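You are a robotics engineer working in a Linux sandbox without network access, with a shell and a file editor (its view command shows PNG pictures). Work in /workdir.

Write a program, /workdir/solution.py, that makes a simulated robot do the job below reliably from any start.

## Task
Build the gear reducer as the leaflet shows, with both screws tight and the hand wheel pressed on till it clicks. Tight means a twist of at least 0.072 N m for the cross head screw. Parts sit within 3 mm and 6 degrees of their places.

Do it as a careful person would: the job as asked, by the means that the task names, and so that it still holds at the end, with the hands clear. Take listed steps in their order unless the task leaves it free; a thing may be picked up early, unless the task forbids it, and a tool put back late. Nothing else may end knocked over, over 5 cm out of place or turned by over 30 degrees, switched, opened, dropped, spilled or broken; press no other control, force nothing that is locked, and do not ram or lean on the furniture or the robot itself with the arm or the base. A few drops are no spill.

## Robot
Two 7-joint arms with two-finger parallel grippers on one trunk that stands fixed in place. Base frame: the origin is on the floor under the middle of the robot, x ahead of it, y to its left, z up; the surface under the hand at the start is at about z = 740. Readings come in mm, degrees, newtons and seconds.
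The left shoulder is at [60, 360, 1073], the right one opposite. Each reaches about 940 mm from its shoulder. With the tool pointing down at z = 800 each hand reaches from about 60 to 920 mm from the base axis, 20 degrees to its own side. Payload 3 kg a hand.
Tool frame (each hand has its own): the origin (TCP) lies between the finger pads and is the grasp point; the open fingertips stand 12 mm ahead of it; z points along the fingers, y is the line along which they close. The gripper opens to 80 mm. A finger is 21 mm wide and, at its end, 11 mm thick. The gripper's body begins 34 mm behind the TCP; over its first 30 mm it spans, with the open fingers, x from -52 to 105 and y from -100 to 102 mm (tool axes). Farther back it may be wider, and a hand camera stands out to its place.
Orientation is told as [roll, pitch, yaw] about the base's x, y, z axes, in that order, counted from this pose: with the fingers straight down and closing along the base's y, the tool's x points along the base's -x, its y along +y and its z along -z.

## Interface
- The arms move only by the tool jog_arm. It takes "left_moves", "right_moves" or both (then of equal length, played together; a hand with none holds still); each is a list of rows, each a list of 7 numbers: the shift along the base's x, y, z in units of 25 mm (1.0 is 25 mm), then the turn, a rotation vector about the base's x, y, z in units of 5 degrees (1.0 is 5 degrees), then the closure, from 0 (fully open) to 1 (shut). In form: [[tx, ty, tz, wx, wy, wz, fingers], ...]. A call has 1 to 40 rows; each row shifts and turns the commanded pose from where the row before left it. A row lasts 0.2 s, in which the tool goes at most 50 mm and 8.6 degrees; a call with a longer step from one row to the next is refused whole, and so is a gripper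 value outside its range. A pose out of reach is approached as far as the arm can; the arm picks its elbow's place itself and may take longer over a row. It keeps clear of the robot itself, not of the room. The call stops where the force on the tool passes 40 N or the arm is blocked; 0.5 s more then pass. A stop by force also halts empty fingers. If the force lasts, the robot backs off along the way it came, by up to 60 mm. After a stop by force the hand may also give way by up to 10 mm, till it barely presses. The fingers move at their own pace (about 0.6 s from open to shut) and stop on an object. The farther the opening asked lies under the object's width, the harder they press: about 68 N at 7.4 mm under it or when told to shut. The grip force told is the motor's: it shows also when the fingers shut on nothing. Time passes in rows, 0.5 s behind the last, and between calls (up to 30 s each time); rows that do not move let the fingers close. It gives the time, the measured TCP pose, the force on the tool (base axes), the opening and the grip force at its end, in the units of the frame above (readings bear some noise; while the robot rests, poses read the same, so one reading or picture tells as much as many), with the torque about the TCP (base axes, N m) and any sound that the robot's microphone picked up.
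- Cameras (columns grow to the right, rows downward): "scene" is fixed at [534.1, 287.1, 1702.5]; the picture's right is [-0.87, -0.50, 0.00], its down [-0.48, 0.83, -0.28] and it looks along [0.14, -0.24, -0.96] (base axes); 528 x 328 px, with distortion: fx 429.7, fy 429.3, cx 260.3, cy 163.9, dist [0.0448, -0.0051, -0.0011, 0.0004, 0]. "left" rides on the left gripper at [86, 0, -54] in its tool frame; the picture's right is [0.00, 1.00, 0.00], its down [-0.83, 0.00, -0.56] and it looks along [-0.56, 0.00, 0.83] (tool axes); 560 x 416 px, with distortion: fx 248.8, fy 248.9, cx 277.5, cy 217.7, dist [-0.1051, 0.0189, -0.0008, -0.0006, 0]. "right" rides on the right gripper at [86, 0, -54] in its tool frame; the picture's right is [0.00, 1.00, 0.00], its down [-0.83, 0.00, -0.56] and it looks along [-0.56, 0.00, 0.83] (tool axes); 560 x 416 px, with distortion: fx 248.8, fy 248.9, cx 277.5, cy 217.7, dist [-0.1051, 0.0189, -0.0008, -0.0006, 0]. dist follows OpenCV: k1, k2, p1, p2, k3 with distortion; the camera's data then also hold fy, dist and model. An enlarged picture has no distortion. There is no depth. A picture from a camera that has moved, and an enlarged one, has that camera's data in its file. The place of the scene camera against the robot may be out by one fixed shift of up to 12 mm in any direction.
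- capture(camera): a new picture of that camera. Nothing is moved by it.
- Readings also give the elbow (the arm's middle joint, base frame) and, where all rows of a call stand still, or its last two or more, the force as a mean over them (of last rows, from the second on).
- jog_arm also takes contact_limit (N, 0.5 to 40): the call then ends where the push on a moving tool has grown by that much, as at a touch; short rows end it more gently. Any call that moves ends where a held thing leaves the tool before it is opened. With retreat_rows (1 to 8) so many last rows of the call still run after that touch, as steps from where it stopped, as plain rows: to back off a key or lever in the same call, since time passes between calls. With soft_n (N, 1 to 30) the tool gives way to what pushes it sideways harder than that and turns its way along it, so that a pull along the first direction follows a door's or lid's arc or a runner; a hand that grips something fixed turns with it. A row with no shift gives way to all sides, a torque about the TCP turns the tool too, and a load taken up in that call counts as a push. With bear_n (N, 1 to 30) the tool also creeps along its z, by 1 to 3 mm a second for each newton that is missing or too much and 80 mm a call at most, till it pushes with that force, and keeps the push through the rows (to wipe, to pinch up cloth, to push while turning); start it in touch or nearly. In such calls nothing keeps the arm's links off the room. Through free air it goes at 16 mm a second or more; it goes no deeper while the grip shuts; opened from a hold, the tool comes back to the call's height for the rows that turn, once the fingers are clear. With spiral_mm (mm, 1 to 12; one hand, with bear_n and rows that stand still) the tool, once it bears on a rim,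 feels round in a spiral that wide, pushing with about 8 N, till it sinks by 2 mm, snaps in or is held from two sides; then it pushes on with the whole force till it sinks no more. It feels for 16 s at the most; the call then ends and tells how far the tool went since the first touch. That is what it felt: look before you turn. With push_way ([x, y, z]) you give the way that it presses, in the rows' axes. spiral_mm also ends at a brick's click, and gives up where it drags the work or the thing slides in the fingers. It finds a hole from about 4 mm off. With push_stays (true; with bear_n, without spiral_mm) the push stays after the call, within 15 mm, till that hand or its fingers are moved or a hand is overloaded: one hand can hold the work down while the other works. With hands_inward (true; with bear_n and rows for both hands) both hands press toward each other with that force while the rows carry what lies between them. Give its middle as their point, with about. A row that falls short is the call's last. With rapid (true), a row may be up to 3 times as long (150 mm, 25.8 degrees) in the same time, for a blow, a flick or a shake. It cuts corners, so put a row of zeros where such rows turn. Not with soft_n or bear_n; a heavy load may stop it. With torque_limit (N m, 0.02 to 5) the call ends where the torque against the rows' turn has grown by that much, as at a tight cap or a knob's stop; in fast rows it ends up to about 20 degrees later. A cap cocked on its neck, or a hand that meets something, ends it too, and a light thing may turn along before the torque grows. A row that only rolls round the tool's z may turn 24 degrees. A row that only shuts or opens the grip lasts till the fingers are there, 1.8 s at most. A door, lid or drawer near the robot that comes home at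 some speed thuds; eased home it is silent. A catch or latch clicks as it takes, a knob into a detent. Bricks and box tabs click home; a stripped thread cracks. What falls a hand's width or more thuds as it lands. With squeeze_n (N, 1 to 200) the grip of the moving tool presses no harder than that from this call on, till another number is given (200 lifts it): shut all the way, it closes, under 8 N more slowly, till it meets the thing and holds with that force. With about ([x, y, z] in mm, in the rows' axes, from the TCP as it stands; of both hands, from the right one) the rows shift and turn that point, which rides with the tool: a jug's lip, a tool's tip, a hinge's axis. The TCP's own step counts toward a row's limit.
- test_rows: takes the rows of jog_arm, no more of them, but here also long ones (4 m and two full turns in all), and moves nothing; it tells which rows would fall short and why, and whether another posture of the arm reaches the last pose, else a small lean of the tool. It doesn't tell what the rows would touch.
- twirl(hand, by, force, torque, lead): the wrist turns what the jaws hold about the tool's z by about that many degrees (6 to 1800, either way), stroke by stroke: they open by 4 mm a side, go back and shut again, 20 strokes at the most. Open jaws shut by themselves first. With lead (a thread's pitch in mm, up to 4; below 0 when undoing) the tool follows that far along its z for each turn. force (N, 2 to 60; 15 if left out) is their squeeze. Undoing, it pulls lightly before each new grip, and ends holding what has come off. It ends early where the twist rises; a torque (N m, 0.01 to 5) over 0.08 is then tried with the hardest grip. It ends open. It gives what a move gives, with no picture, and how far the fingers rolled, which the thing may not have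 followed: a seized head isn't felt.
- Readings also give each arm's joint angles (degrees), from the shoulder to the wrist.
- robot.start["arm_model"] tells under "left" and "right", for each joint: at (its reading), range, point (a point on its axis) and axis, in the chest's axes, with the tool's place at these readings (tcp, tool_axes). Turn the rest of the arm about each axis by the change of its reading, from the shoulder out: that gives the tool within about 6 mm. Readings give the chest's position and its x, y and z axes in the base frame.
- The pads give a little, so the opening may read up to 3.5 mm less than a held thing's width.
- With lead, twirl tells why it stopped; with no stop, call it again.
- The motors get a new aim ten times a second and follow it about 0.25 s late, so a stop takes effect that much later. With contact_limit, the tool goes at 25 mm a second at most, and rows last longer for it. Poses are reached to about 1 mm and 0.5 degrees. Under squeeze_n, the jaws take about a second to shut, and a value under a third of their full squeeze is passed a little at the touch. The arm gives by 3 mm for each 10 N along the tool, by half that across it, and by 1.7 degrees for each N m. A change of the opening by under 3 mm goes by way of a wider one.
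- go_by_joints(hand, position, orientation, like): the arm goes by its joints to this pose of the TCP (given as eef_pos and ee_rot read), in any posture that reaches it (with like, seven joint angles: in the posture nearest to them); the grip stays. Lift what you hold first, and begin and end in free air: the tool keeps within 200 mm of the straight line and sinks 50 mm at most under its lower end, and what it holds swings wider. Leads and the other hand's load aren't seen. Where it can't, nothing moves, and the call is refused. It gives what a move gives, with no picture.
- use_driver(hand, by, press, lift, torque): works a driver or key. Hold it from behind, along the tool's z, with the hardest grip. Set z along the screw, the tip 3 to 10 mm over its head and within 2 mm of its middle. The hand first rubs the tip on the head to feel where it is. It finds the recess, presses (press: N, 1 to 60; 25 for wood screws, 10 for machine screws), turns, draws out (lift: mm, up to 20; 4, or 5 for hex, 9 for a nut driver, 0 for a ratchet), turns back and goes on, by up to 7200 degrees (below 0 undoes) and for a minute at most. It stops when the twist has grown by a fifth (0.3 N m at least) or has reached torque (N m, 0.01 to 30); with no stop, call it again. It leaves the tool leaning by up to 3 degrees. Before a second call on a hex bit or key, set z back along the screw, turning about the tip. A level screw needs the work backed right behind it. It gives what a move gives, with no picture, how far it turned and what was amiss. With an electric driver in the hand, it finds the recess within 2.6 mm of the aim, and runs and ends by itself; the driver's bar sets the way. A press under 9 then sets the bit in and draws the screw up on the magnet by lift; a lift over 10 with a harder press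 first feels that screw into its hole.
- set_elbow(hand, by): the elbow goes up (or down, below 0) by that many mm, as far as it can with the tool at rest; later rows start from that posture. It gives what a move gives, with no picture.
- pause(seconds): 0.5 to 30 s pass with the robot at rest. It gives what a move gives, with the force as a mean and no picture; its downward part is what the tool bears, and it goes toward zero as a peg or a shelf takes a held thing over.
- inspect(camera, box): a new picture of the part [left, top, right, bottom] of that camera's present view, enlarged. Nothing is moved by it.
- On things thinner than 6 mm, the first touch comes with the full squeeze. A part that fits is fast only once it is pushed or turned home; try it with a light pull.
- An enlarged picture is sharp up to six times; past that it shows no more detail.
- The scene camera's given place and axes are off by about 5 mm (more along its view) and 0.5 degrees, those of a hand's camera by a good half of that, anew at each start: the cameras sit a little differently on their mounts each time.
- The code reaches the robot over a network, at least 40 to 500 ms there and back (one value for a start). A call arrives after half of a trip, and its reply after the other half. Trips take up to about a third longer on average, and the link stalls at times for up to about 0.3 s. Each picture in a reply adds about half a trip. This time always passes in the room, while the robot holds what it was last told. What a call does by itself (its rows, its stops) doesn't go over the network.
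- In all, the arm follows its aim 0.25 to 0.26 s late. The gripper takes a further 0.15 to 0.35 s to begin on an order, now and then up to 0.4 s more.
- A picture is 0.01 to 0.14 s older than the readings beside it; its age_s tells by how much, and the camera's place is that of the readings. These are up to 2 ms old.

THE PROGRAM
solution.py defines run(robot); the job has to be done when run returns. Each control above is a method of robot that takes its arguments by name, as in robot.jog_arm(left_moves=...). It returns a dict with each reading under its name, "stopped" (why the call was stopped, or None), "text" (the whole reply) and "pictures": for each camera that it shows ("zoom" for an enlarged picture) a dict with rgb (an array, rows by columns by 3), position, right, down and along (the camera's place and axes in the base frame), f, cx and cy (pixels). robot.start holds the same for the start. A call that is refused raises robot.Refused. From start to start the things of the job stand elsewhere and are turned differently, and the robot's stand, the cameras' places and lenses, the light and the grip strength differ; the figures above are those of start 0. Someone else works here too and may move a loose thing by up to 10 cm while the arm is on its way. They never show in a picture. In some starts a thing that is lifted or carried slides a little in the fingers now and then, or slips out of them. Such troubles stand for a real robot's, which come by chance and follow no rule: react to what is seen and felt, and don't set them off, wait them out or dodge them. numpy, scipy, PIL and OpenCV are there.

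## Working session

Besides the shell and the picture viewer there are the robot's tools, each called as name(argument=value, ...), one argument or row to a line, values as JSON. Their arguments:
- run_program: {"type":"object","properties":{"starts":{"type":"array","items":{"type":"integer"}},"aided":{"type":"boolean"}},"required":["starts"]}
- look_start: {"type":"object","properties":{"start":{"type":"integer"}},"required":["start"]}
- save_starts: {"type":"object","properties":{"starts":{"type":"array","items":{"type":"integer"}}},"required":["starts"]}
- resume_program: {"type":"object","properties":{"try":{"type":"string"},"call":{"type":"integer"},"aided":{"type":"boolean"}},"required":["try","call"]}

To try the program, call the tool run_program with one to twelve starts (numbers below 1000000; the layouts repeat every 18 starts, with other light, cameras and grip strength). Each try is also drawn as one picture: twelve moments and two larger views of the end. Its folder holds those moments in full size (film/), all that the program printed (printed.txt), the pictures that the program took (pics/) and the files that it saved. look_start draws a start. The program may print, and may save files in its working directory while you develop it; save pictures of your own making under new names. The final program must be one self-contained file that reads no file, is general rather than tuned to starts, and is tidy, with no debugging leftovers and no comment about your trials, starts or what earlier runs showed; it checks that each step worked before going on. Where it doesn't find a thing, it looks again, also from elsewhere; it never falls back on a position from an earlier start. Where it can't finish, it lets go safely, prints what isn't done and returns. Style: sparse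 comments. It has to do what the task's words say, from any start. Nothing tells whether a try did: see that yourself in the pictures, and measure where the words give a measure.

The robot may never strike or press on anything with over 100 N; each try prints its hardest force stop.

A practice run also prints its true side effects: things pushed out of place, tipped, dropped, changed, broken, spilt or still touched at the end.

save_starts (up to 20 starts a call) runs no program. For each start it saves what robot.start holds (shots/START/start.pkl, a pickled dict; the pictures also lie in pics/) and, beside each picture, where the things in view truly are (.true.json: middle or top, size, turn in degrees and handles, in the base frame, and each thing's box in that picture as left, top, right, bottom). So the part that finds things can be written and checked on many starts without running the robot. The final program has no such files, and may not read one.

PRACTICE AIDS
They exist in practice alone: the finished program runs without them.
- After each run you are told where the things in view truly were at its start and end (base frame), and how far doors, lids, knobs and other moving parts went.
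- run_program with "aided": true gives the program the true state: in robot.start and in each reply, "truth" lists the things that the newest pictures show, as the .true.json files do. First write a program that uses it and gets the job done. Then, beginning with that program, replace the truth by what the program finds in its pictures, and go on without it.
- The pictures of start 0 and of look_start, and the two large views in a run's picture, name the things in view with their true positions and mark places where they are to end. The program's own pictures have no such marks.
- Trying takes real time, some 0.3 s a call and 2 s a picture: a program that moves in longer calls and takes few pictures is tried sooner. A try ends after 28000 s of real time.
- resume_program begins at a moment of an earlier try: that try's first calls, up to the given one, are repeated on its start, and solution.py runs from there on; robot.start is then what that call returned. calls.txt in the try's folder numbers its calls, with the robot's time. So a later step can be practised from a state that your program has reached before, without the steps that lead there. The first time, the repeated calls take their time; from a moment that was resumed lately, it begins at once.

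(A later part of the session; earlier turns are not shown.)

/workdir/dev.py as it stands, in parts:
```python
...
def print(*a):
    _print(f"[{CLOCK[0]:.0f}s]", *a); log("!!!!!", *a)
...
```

run_program(
  starts=[200,201,202,203,204,205,206,207,208,209,210,211],
)

```text
start 200: the program ran to its end; ended at 2120 s after 460 calls; force stops 0; side effects: none; picture: runs/033_start200/film.png
truly, at the start (base frame, mm): reducer base middle [653.0, 52.0, 769.0], turned -69.0 degrees; flanged bush middle [867.0, 102.0, 748.0], turned -91.0 degrees; input shaft middle [781.0, 325.0, 783.0], turned -89.0 degrees; flanged bush middle [855.0, 218.0, 748.0], turned -123.0 degrees; short shaft middle [782.0, 282.0, 774.0], turned -89.0 degrees; flanged bush middle [602.0, 365.0, 748.0], turned -69.0 degrees; short shaft middle [782.0, 239.0, 774.0], turned -89.0 degrees; pinion gear middle [662.0, 241.0, 757.0], turned -84.0 degrees; double gear middle [612.0, 305.0, 757.0], turned -88.0 degrees; gear spacer middle [656.0, -151.0, 747.0], turned -77.0 degrees; output gear middle [589.0, -187.0, 751.0], turned -95.0 degrees; bearing bridge middle [848.0, -44.0, 758.0], turned -93.0 degrees; cross head screw middle [782.0, 196.0, 757.0], turned -89.0 degrees; hand wheel middle [708.0, -164.0, 749.0], turned -55.0 degrees; shaft holder middle [782.0, 240.0, 748.0], turned -89.0 degrees; bridge rest middle [848.0, -44.0, 747.0], turned -93.0 degrees
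truly, at the end (base frame, mm): reducer base middle [653.0, 53.0, 769.0], turned -69.0 degrees; flanged bush middle [637.0, 96.0, 754.0], turned 71.0 degrees; input shaft middle [637.0, 96.0, 789.0], turned -110.0 degrees; flanged bush middle [651.0, 59.0, 754.0], turned -51.0 degrees; short shaft middle [651.0, 58.0, 780.0], turned -128.0 degrees; flanged bush middle [665.0, 21.0, 754.0], turned -69.0 degrees; short shaft middle [665.0, 21.0, 780.0], turned -129.0 degrees; pinion gear middle [637.0, 96.0, 780.0], turned -114.0 degrees; double gear middle [651.0, 58.0, 779.0], turned -128.0 degrees; gear spacer middle [665.0, 21.0, 768.0], turned -26.0 degrees; output gear middle [665.0, 21.0, 786.0], turned -67.0 degrees; bearing bridge middle [653.0, 52.0, 803.0], turned -69.0 degrees; cross head screw middle [625.0, 128.0, 803.0], turned -129.0 degrees; cross head screw middle [681.0, -22.0, 803.0], turned -139.0 degrees; hand wheel middle [637.0, 96.0, 823.0], turned -36.0 degrees
[1974s] Trying again: the hand wheel is not where it was.
[2094s] The reducer is built.

start 201: the program ran to its end; ended at 1964 s after 443 calls; force stops 0; side effects: none; picture: runs/033_start201/film.png
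truly, at the start (base frame, mm): reducer base middle [697.0, 62.0, 769.0], turned -88.0 degrees; flanged bush middle [744.0, 209.0, 748.0], turned -100.0 degrees; input shaft middle [822.0, 394.0, 783.0], turned -94.0 degrees; flanged bush middle [726.0, 254.0, 748.0], turned -101.0 degrees; short shaft middle [819.0, 351.0, 774.0], turned -94.0 degrees; flanged bush middle [731.0, 341.0, 748.0], turned -54.0 degrees; short shaft middle [816.0, 308.0, 774.0], turned -94.0 degrees; pinion gear middle [597.0, 224.0, 757.0], turned -115.0 degrees; double gear middle [646.0, 295.0, 757.0], turned -100.0 degrees; gear spacer middle [761.0, -152.0, 747.0], turned -106.0 degrees; output gear middle [593.0, -151.0, 751.0], turned -112.0 degrees; bearing bridge middle [819.0, 42.0, 758.0], turned -85.0 degrees; cross head screw middle [812.0, 266.0, 757.0], turned -94.0 degrees; cross head screw middle [809.0, 223.0, 757.0], turned -94.0 degrees; hand wheel middle [681.0, -194.0, 749.0], turned -76.0 degrees; cross screwdriver middle [672.0, -346.0, 755.0], turned -23.0 degrees
truly, at the end (base frame, mm): reducer base middle [697.0, 65.0, 769.0], turned -87.0 degrees; flanged bush middle [694.0, 111.0, 754.0], turned -169.0 degrees; input shaft middle [694.0, 111.0, 789.0], turned -108.0 degrees; flanged bush middle [696.0, 71.0, 754.0], turned -168.0 degrees; short shaft middle [696.0, 71.0, 780.0], turned -86.0 degrees; flanged bush middle [699.0, 31.0, 754.0], turned -119.0 degrees; short shaft middle [699.0, 31.0, 780.0], turned -149.0 degrees; pinion gear middle [694.0, 111.0, 780.0], turned -103.0 degrees; double gear middle [696.0, 71.0, 779.0], turned -149.0 degrees; gear spacer middle [698.0, 31.0, 768.0], turned -73.0 degrees; output gear middle [699.0, 31.0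, 786.0], turned -94.0 degrees; bearing bridge middle [697.0, 65.0, 803.0], turned -87.0 degrees; cross head screw middle [693.0, 145.0, 803.0], turned -132.0 degrees; cross head screw middle [700.0, -15.0, 803.0], turned -150.0 degrees; hand wheel middle [694.0, 111.0, 823.0], turned -54.0 degrees; cross screwdriver middle [672.0, -346.0, 755.0], turned -23.0 degrees
[1938s] The reducer is built.

start 202: the program did not end by itself; ended at 597 s after 250 calls; force stops 0; side effects: gb screw0 is still touched; picture: runs/033_start202/film.png
truly, at the start (base frame, mm): reducer base middle [706.0, 31.0, 769.0], turned -87.0 degrees; flanged bush middle [702.0, 178.0, 748.0], turned -97.0 degrees; input shaft middle [798.0, 402.0, 783.0], turned -80.0 degrees; flanged bush middle [701.0, 269.0, 748.0], turned -64.0 degrees; short shaft middle [806.0, 359.0, 774.0], turned -80.0 degrees; flanged bush middle [732.0, 332.0, 748.0], turned -88.0 degrees; short shaft middle [813.0, 317.0, 774.0], turned -80.0 degrees; pinion gear middle [564.0, 116.0, 757.0], turned -88.0 degrees; double gear middle [579.0, 207.0, 757.0], turned -97.0 degrees; gear spacer middle [759.0, -101.0, 747.0], turned -118.0 degrees; output gear middle [587.0, -153.0, 751.0], turned -90.0 degrees; bearing bridge middle [808.0, 67.0, 758.0], turned -95.0 degrees; cross head screw middle [821.0, 275.0, 757.0], turned -80.0 degrees; cross head screw middle [828.0, 232.0, 757.0], turned -80.0 degrees; hand wheel middle [832.0, -105.0, 749.0], turned -95.0 degrees; cross screwdriver middle [698.0, -334.0, 755.0], turned -27.0 degrees
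truly, at the end (base frame, mm): reducer base middle [705.0, 32.0, 769.0], turned -87.0 degrees; flanged bush middle [703.0, 78.0, 754.0], turned 167.0 degrees; input shaft middle [702.0, 78.0, 789.0], turned -96.0 degrees; flanged bush middle [705.0, 38.0, 754.0], turned -90.0 degrees; short shaft middle [705.0, 38.0, 780.0], turned -90.0 degrees; flanged bush middle [707.0, -3.0, 754.0], turned -180.0 degrees; short shaft middle [707.0, -2.0, 780.0], turned -93.0 degrees; pinion gear middle [702.0, 78.0, 780.0], turned -96.0 degrees; double gear middle [705.0, 38.0, 780.0], turned -150.0 degrees; gear spacer middle [707.0, -3.0, 768.0], turned -98.0 degrees; output gear middle [707.0, -2.0, 786.0], turned -94.0 degrees; bearing bridge middle [704.0, 32.0, 803.0], turned -86.0 degrees; cross head screw middle [699.0, 112.0, 825.0], turned -96.0 degrees; cross head screw middle [827.0, 232.0, 757.0], turned -80.0 degrees; hand wheel middle [832.0, -105.0, 749.0], turned -95.0 degrees; bridge rest middle [808.0, 67.0, 747.0], turned -95.0 degrees

start 203: the program ran to its end; ended at 2161 s after 499 calls; force stops 0; side effects: none; picture: runs/033_start203/film.png
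truly, at the start (base frame, mm): reducer base middle [658.0, 81.0, 769.0], turned -61.0 degrees; flanged bush middle [686.0, 245.0, 748.0], turned -112.0 degrees; input shaft middle [845.0, 404.0, 783.0], turned -94.0 degrees; flanged bush middle [758.0, 241.0, 748.0], turned -75.0 degrees; short shaft middle [842.0, 361.0, 774.0], turned -94.0 degrees; flanged bush middle [721.0, 341.0, 748.0], turned -80.0 degrees; short shaft middle [839.0, 318.0, 774.0], turned -94.0 degrees; pinion gear middle [580.0, 215.0, 757.0], turned -67.0 degrees; double gear middle [628.0, 315.0, 757.0], turned -78.0 degrees; gear spacer middle [679.0, -83.0, 747.0], turned -99.0 degrees; output gear middle [669.0, -207.0, 751.0], turned -89.0 degrees; bearing bridge middle [805.0, 81.0, 758.0], turned -98.0 degrees; cross head screw middle [836.0, 275.0, 757.0], turned -94.0 degrees; cross head screw middle [833.0, 232.0, 757.0], turned -94.0 degrees; hand wheel middle [733.0, -139.0, 749.0], turned -127.0 degrees; cross screwdriver middle [683.0, -337.0, 755.0], turned -29.0 degrees
truly, at the end (base frame, mm): reducer base middle [658.0, 81.0, 769.0], turned -63.0 degrees; flanged bush middle [636.0, 123.0, 754.0], turned -123.0 degrees; input shaft middle [636.0, 123.0, 789.0], turned -123.0 degrees; flanged bush middle [655.0, 87.0, 754.0], turned -93.0 degrees; short shaft middle [655.0, 87.0, 780.0], turned -123.0 degrees; flanged bush middle [673.0, 51.0, 754.0], turned -123.0 degrees; short shaft middle [673.0, 51.0, 780.0], turned -123.0 degrees; pinion gear middle [636.0, 123.0, 780.0], turned -58.0 degrees; double gear middle [655.0, 87.0, 779.0], turned -122.0 degrees; gear spacer middle [674.0, 51.0, 768.0], turned -71.0 degrees; output gear middle [673.0, 51.0, 786.0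], turned -59.0 degrees; bearing bridge middle [658.0, 82.0, 803.0], turned -63.0 degrees; cross head screw middle [621.0, 153.0, 803.0], turned -158.0 degrees; cross head screw middle [694.0, 10.0, 803.0], turned -163.0 degrees; hand wheel middle [636.0, 123.0, 823.0], turned -110.0 degrees; cross screwdriver middle [683.0, -337.0, 755.0], turned -29.0 degrees
[1741s] Trying again: the screw is not tight.
[1918s] Trying again: the fingers have no proper hold of the screw.
[2006s] Trying again: the fingers have no proper hold of the screw.
[2139s] The reducer is built.

start 204: the program did not end by itself; ended at 303 s after 143 calls; force stops 0; side effects: gb spacer is still touched; picture: runs/033_start204/film.png
truly, at the start (base frame, mm): reducer base middle [644.0, 17.0, 769.0], turned -96.0 degrees; flanged bush middle [668.0, 169.0, 748.0], turned -85.0 degrees; input shaft middle [894.0, 383.0, 783.0], turned -113.0 degrees; flanged bush middle [760.0, 220.0, 748.0], turned -118.0 degrees; short shaft middle [877.0, 343.0, 774.0], turned -113.0 degrees; flanged bush middle [696.0, 244.0, 748.0], turned -104.0 degrees; short shaft middle [861.0, 303.0, 774.0], turned -113.0 degrees; pinion gear middle [586.0, 194.0, 757.0], turned -81.0 degrees; double gear middle [651.0, 312.0, 757.0], turned -99.0 degrees; gear spacer middle [582.0, -148.0, 747.0], turned -81.0 degrees; output gear middle [665.0, -252.0, 751.0], turned -107.0 degrees; bearing bridge middle [778.0, -12.0, 758.0], turned -123.0 degrees; cross head screw middle [827.0, 224.0, 757.0], turned -113.0 degrees; hand wheel middle [733.0, -132.0, 749.0], turned -74.0 degrees; bridge rest middle [778.0, -12.0, 747.0], turned -123.0 degrees; cross screwdriver middle [823.0,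 -224.0, 755.0], turned -7.0 degrees
truly, at the end (base frame, mm): reducer base middle [644.0, 17.0, 769.0], turned -96.0 degrees; flanged bush middle [648.0, 63.0, 754.0], turned -53.0 degrees; input shaft middle [649.0, 63.0, 789.0], turned -145.0 degrees; flanged bush middle [644.0, 23.0, 754.0], turned -155.0 degrees; short shaft middle [644.0, 23.0, 780.0], turned -96.0 degrees; flanged bush middle [640.0, -17.0, 754.0], turned -151.0 degrees; short shaft middle [640.0, -17.0, 780.0], turned -158.0 degrees; pinion gear middle [586.0, 194.0, 757.0], turned -81.0 degrees; double gear middle [651.0, 312.0, 757.0], turned -99.0 degrees; gear spacer middle [639.0, -18.0, 828.0], turned -86.0 degrees; bearing bridge middle [778.0, -12.0, 758.0], turned -123.0 degrees; cross head screw middle [844.0, 264.0, 757.0], turned -113.0 degrees; cross head screw middle [827.0, 224.0, 757.0], turned -113.0 degrees; hand wheel middle [733.0, -132.0, 749.0], turned -74.0 degrees; bridge rest middle [778.0, -12.0, 747.0], turned -123.0 degrees; cross screwdriver middle [823.0, -224.0, 755.0], turned -7.0 degrees

start 205: the program ran to its end; ended at 2110 s after 456 calls; force stops 0; side effects: none; picture: runs/033_start205/film.png
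truly, at the start (base frame, mm): reducer base middle [721.0, 31.0, 769.0], turned -109.0 degrees; flanged bush middle [727.0, 218.0, 748.0], turned -80.0 degrees; input shaft middle [826.0, 393.0, 783.0], turned -72.0 degrees; flanged bush middle [590.0, 159.0, 748.0], turned -106.0 degrees; short shaft middle [839.0, 352.0, 774.0], turned -72.0 degrees; flanged bush middle [687.0, 323.0, 748.0], turned -108.0 degrees; short shaft middle [852.0, 311.0, 774.0], turned -72.0 degrees; pinion gear middle [648.0, 191.0, 757.0], turned -104.0 degrees; double gear middle [607.0, 313.0, 757.0], turned -70.0 degrees; gear spacer middle [588.0, -108.0, 747.0], turned -110.0 degrees; output gear middle [644.0, -218.0, 751.0], turned -109.0 degrees; bearing bridge middle [866.0, 62.0, 758.0], turned -85.0 degrees; hand wheel middle [617.0, -28.0, 749.0], turned -126.0 degrees; shaft holder middle [852.0, 312.0, 748.0], turned -72.0 degrees; cross screwdriver middle [887.0, -181.0, 755.0], turned -2.0 degrees
truly, at the end (base frame, mm): reducer base middle [721.0, 31.0, 769.0], turned -109.0 degrees; flanged bush middle [723.0, 36.0, 754.0], turned -131.0 degrees; input shaft middle [736.0, 75.0, 789.0], turned -84.0 degrees; flanged bush middle [736.0, 75.0, 754.0], turned -106.0 degrees; short shaft middle [723.0, 36.0, 780.0], turned -102.0 degrees; flanged bush middle [710.0, -2.0, 754.0], turned -139.0 degrees; short shaft middle [710.0, -2.0, 780.0], turned -109.0 degrees; pinion gear middle [736.0, 75.0, 780.0], turned -86.0 degrees; double gear middle [723.0, 36.0, 779.0], turned -107.0 degrees; gear spacer middle [710.0, -2.0, 768.0], turned -109.0 degrees; output gear middle [711.0, -2.0, 786.0], turned -109.0 degrees; bearing bridge middle [722.0, 31.0, 803.0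], turned -109.0 degrees; cross head screw middle [747.0, 107.0, 803.0], turned -163.0 degrees; cross head screw middle [695.0, -45.0, 803.0], turned -128.0 degrees; hand wheel middle [737.0, 75.0, 823.0], turned -115.0 degrees
[2076s] The reducer is built.

start 206: the program ran to its end; ended at 2080 s after 495 calls; force stops 0; side effects: none; picture: runs/033_start206/film.png
truly, at the start (base frame, mm): reducer base middle [645.0, 55.0, 769.0], turned -92.0 degrees; flanged bush middle [857.0, 81.0, 748.0], turned -121.0 degrees; input shaft middle [824.0, 347.0, 783.0], turned -96.0 degrees; flanged bush middle [658.0, 258.0, 748.0], turned -96.0 degrees; short shaft middle [820.0, 304.0, 774.0], turned -96.0 degrees; flanged bush middle [716.0, 269.0, 748.0], turned -108.0 degrees; short shaft middle [815.0, 261.0, 774.0], turned -96.0 degrees; pinion gear middle [598.0, 242.0, 757.0], turned -69.0 degrees; double gear middle [595.0, 327.0, 757.0], turned -105.0 degrees; gear spacer middle [594.0, -121.0, 747.0], turned -124.0 degrees; output gear middle [679.0, -186.0, 751.0], turned -75.0 degrees; bearing bridge middle [780.0, -27.0, 758.0], turned -69.0 degrees; hand wheel middle [810.0, -163.0, 749.0], turned -101.0 degrees; bridge rest middle [780.0, -27.0, 747.0], turned -69.0 degrees; cross screwdriver middle [678.0, -351.0, 755.0], turned 13.0 degrees
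truly, at the end (base frame, mm): reducer base middle [646.0, 59.0, 769.0], turned -88.0 degrees; flanged bush middle [644.0, 105.0, 754.0], turned -58.0 degrees; input shaft middle [644.0, 105.0, 789.0], turned -124.0 degrees; flanged bush middle [647.0, 24.0, 754.0], turned -71.0 degrees; short shaft middle [646.0, 65.0, 780.0], turned -108.0 degrees; short shaft middle [647.0, 24.0, 780.0], turned -101.0 degrees; pinion gear middle [644.0, 105.0, 779.0], turned -126.0 degrees; double gear middle [646.0, 64.0, 779.0], turned -108.0 degrees; gear spacer middle [647.0, 24.0, 768.0], turned -110.0 degrees; output gear middle [647.0, 24.0, 786.0], turned -36.0 degrees; bearing bridge middle [646.0, 59.0, 803.0], turned -88.0 degrees; cross head screw middle [643.0, 138.0, 803.0], turned -160.0 degrees; cross head screw middle [648.0, -21.0, 803.0], turned -140.0 degrees; hand wheel middle [644.0, 105.0, 823.0], turned -79.0 degrees; cross screwdriver middle [678.0, -351.0, 755.0], turned 13.0 degrees
[56s] Trying again: the bush is not where it was.
[88s] Trying again: the hand met something on its way to the bush.
[1113s] Trying again: the screw is not where it was.
[1272s] Trying again: the screw is not where it was.
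[1314s] Trying again: the screw is not where it was.
[1825s] SLIP screw [649.0, -22.3, 823.4]
[2058s] The reducer is built.

start 207: the program ran to its end; ended at 1927 s after 445 calls; force stops 0; side effects: none; picture: runs/033_start207/film.png
truly, at the start (base frame, mm): reducer base middle [638.0, 48.0, 769.0], turned -127.0 degrees; flanged bush middle [730.0, 191.0, 748.0], turned -106.0 degrees; input shaft middle [791.0, 336.0, 783.0], turned -87.0 degrees; flanged bush middle [860.0, 227.0, 748.0], turned -115.0 degrees; short shaft middle [793.0, 293.0, 774.0], turned -87.0 degrees; flanged bush middle [674.0, 356.0, 748.0], turned -88.0 degrees; short shaft middle [795.0, 250.0, 774.0], turned -87.0 degrees; pinion gear middle [605.0, 189.0, 757.0], turned -107.0 degrees; double gear middle [640.0, 285.0, 757.0], turned -97.0 degrees; gear spacer middle [684.0, -145.0, 747.0], turned -81.0 degrees; output gear middle [578.0, -91.0, 751.0], turned -91.0 degrees; bearing bridge middle [791.0, 23.0, 758.0], turned -67.0 degrees; hand wheel middle [772.0, -120.0, 749.0], turned -61.0 degrees; bridge rest middle [791.0, 23.0, 747.0], turned -67.0 degrees; cross screwdriver middle [762.0, -319.0, 755.0], turned -34.0 degrees; shaft holder middle [795.0, 251.0, 748.0], turned -87.0 degrees
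truly, at the end (base frame, mm): reducer base middle [639.0, 49.0, 769.0], turned -126.0 degrees; flanged bush middle [666.0, 86.0, 754.0], turned -110.0 degrees; input shaft middle [666.0, 87.0, 789.0], turned -110.0 degrees; flanged bush middle [643.0, 54.0, 754.0], turned -93.0 degrees; short shaft middle [643.0, 54.0, 780.0], turned -123.0 degrees; flanged bush middle [619.0, 21.0, 754.0], turned 112.0 degrees; short shaft middle [619.0, 21.0, 780.0], turned -128.0 degrees; pinion gear middle [666.0, 87.0, 780.0], turned -105.0 degrees; double gear middle [643.0, 54.0, 779.0], turned -123.0 degrees; output gear middle [619.0, 21.0, 786.0], turned -71.0 degrees; bearing bridge middle [639.0, 49.0, 803.0], turned -126.0 degrees; cross head screw middle [686.0, 114.0, 803.0], turned -124.0 degrees; cross head screw middle [592.0, -16.0, 803.0], turned -155.0 degrees; hand wheel middle [666.0, 87.0, 823.0], turned -47.0 degrees; cross screwdriver middle [762.0, -319.0, 755.0], turned -34.0 degrees
[1912s] The reducer is built.

start 208: the program ran to its end; ended at 1790 s after 439 calls; force stops 0; side effects: none; picture: runs/033_start208/film.png
truly, at the start (base frame, mm): reducer base middle [698.0, 18.0, 769.0], turned -111.0 degrees; flanged bush middle [824.0, 125.0, 748.0], turned -92.0 degrees; input shaft middle [870.0, 346.0, 783.0], turned -103.0 degrees; flanged bush middle [716.0, 178.0, 748.0], turned -112.0 degrees; short shaft middle [860.0, 305.0, 774.0], turned -103.0 degrees; flanged bush middle [669.0, 283.0, 748.0], turned -97.0 degrees; short shaft middle [851.0, 263.0, 774.0], turned -103.0 degrees; pinion gear middle [622.0, 165.0, 757.0], turned -58.0 degrees; double gear middle [633.0, 355.0, 757.0], turned -66.0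 degrees; gear spacer middle [569.0, -91.0, 747.0], turned -109.0 degrees; output gear middle [585.0, -204.0, 751.0], turned -94.0 degrees; bearing bridge middle [849.0, -22.0, 758.0], turned -65.0 degrees; hand wheel middle [774.0, -147.0, 749.0], turned -54.0 degrees; cross screwdriver middle [791.0, -323.0, 755.0], turned -25.0 degrees
truly, at the end (base frame, mm): reducer base middle [697.0, 21.0, 769.0], turned -112.0 degrees; flanged bush middle [699.0, 26.0, 754.0], turned -142.0 degrees; input shaft middle [715.0, 63.0, 789.0], turned -108.0 degrees; flanged bush middle [715.0, 63.0, 754.0], turned -138.0 degrees; short shaft middle [699.0, 26.0, 780.0], turned -107.0 degrees; flanged bush middle [685.0, -11.0, 754.0], turned -128.0 degrees; short shaft middle [685.0, -11.0, 780.0], turned -124.0 degrees; pinion gear middle [715.0, 63.0, 780.0], turned -48.0 degrees; double gear middle [699.0, 26.0, 779.0], turned -106.0 degrees; gear spacer middle [684.0, -11.0, 768.0], turned -100.0 degrees; output gear middle [685.0, -11.0, 786.0], turned -60.0 degrees; bearing bridge middle [698.0, 20.0, 803.0], turned -112.0 degrees; cross head screw middle [727.0, 95.0, 803.0], turned -138.0 degrees; cross head screw middle [667.0, -53.0, 803.0], turned -173.0 degrees; hand wheel middle [715.0, 64.0, 823.0], turned -35.0 degrees; cross screwdriver middle [791.0, -323.0, 755.0], turned -25.0 degrees
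[1775s] The reducer is built.

start 209: the program ran to its end; ended at 1972 s after 470 calls; force stops 0; side effects: none; picture: runs/033_start209/film.png
truly, at the start (base frame, mm): reducer base middle [660.0, 29.0, 769.0], turned -90.0 degrees; flanged bush middle [715.0, 162.0, 748.0], turned -59.0 degrees; input shaft middle [807.0, 336.0, 783.0], turned -96.0 degrees; flanged bush middle [734.0, 220.0, 748.0], turned -121.0 degrees; short shaft middle [803.0, 293.0, 774.0], turned -96.0 degrees; flanged bush middle [701.0, 279.0, 748.0], turned -102.0 degrees; short shaft middle [798.0, 250.0, 774.0], turned -96.0 degrees; pinion gear middle [632.0, 234.0, 757.0], turned -74.0 degrees; double gear middle [638.0, 352.0, 757.0], turned -92.0 degrees; gear spacer middle [586.0, -54.0, 747.0], turned -57.0 degrees; output gear middle [632.0, -215.0, 751.0], turned -75.0 degrees; bearing bridge middle [785.0, -22.0, 758.0], turned -110.0 degrees; cross head screw middle [794.0, 207.0, 757.0], turned -96.0 degrees; cross head screw middle [789.0, 165.0, 757.0], turned -96.0 degrees; hand wheel middle [807.0, -150.0, 749.0], turned -75.0 degrees; bridge rest middle [785.0, -22.0, 747.0], turned -110.0 degrees
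truly, at the end (base frame, mm): reducer base middle [661.0, 31.0, 769.0], turned -90.0 degrees; flanged bush middle [661.0, 77.0, 754.0], turned -120.0 degrees; input shaft middle [661.0, 77.0, 789.0], turned -105.0 degrees; flanged bush middle [661.0, 37.0, 754.0], turned 180.0 degrees; short shaft middle [661.0, 37.0, 780.0], turned -90.0 degrees; flanged bush middle [661.0, -4.0, 754.0], turned -163.0 degrees; short shaft middle [661.0, -4.0, 780.0], turned -100.0 degrees; pinion gear middle [661.0, 77.0, 780.0], turned -165.0 degrees; double gear middle [661.0, 37.0, 779.0], turned -91.0 degrees; gear spacer middle [661.0, -4.0, 768.0], turned -43.0 degrees; output gear middle [661.0, -4.0, 786.0], turned -36.0 degrees; bearing bridge middle [661.0, 30.0, 803.0], turned -91.0 degrees; cross head screw middle [661.0, 111.0, 803.0], turned -159.0 degrees; cross head screw middle [661.0, -49.0, 803.0], turned -145.0 degrees; hand wheel middle [661.0, 77.0, 823.0], turned -55.0 degrees
[646s] Trying again: the pinion did not go home.
[779s] Trying again: the output gear is not where it was.
[1415s] Trying again: the fingers have no proper hold of the screw.
[1955s] The reducer is built.

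start 210: the program ran to its end; ended at 1925 s after 451 calls; force stops 1, the hardest at 40 N; side effects: none; picture: runs/033_start210/film.png
truly, at the start (base frame, mm): reducer base middle [687.0, 42.0, 769.0], turned -96.0 degrees; flanged bush middle [769.0, 176.0, 748.0], turned -77.0 degrees; input shaft middle [890.0, 389.0, 783.0], turned -123.0 degrees; flanged bush middle [829.0, 149.0, 748.0], turned -102.0 degrees; short shaft middle [867.0, 353.0, 774.0], turned -123.0 degrees; flanged bush middle [727.0, 230.0, 748.0], turned -124.0 degrees; short shaft middle [843.0, 317.0, 774.0], turned -123.0 degrees; pinion gear middle [609.0, 234.0, 757.0], turned -111.0 degrees; double gear middle [635.0, 327.0, 757.0], turned -90.0 degrees; gear spacer middle [650.0, -150.0, 747.0], turned -58.0 degrees; output gear middle [656.0, -244.0, 751.0], turned -78.0 degrees; bearing bridge middle [839.0, -5.0, 758.0], turned -87.0 degrees; cross head screw middle [820.0, 281.0, 757.0], turned -123.0 degrees; cross head screw middle [797.0, 245.0, 757.0], turned -123.0 degrees; hand wheel middle [733.0, -136.0, 749.0], turned -67.0 degrees; cross screwdriver middle [818.0, -202.0, 755.0], turned -2.0 degrees
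truly, at the end (base frame, mm): reducer base middle [686.0, 42.0, 769.0], turned -96.0 degrees; short shaft middle [687.0, 48.0, 780.0], turned -88.0 degrees; flanged bush middle [682.0, 8.0, 754.0], turned -112.0 degrees; short shaft middle [682.0, 8.0, 780.0], turned 152.0 degrees; pinion gear middle [690.0, 88.0, 780.0], turned -155.0 degrees; double gear middle [687.0, 48.0, 779.0], turned -145.0 degrees; gear spacer middle [683.0, 8.0, 768.0], turned -53.0 degrees; output gear middle [682.0, 8.0, 786.0], turned 28.0 degrees; bearing bridge middle [686.0, 42.0, 803.0], turned -96.0 degrees; cross head screw middle [694.0, 121.0, 803.0], turned 168.0 degrees; cross head screw middle [678.0, -38.0, 803.0], turned -175.0 degrees; hand wheel middle [690.0, 88.0, 823.0], turned -52.0 degrees
[962s] Trying again: the bridge is not where it was.
[1892s] The reducer is built.

start 211: the program ran to its end; ended at 1855 s after 442 calls; force stops 0; side effects: none; picture: runs/033_start211/film.png
truly, at the start (base frame, mm): reducer base middle [672.0, 36.0, 769.0], turned -87.0 degrees; flanged bush middle [725.0, 215.0, 748.0], turned -126.0 degrees; input shaft middle [859.0, 383.0, 783.0], turned -90.0 degrees; flanged bush middle [752.0, 146.0, 748.0], turned -57.0 degrees; short shaft middle [859.0, 340.0, 774.0], turned -90.0 degrees; flanged bush middle [729.0, 362.0, 748.0], turned -119.0 degrees; short shaft middle [858.0, 297.0, 774.0], turned -90.0 degrees; pinion gear middle [579.0, 145.0, 757.0], turned -88.0 degrees; double gear middle [669.0, 291.0, 757.0], turned -86.0 degrees; gear spacer middle [590.0, -46.0, 747.0], turned -92.0 degrees; output gear middle [687.0, -245.0, 751.0], turned -101.0 degrees; bearing bridge middle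 [794.0, 8.0, 758.0], turned -66.0 degrees; cross head screw middle [858.0, 254.0, 757.0], turned -90.0 degrees; cross head screw middle [858.0, 211.0, 757.0], turned -90.0 degrees; hand wheel middle [830.0, -149.0, 749.0], turned -64.0 degrees; bridge rest middle [794.0, 8.0, 747.0], turned -66.0 degrees
truly, at the end (base frame, mm): reducer base middle [670.0, 39.0, 769.0], turned -87.0 degrees; input shaft middle [667.0, 85.0, 789.0], turned -90.0 degrees; flanged bush middle [668.0, 85.0, 754.0], turned -74.0 degrees; short shaft middle [669.0, 45.0, 780.0], turned -86.0 degrees; flanged bush middle [671.0, 4.0, 754.0], turned -149.0 degrees; short shaft middle [671.0, 4.0, 780.0], turned -149.0 degrees; pinion gear middle [668.0, 85.0, 779.0], turned -30.0 degrees; double gear middle [669.0, 45.0, 779.0], turned -146.0 degrees; gear spacer middle [671.0, 4.0, 768.0], turned -61.0 degrees; output gear middle [671.0, 4.0, 786.0], turned -83.0 degrees; bearing bridge middle [670.0, 39.0, 803.0], turned -87.0 degrees; cross head screw middle [666.0, 119.0, 803.0], turned -162.0 degrees; cross head screw middle [673.0, -41.0, 803.0], turned -145.0 degrees; hand wheel middle [667.0, 85.0, 823.0], turned -42.0 degrees; cross screwdriver middle [782.0, -331.0, 755.0], turned -11.0 degrees
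[514s] Trying again: the pinion is not where it was.
[1836s] The reducer is built.
```

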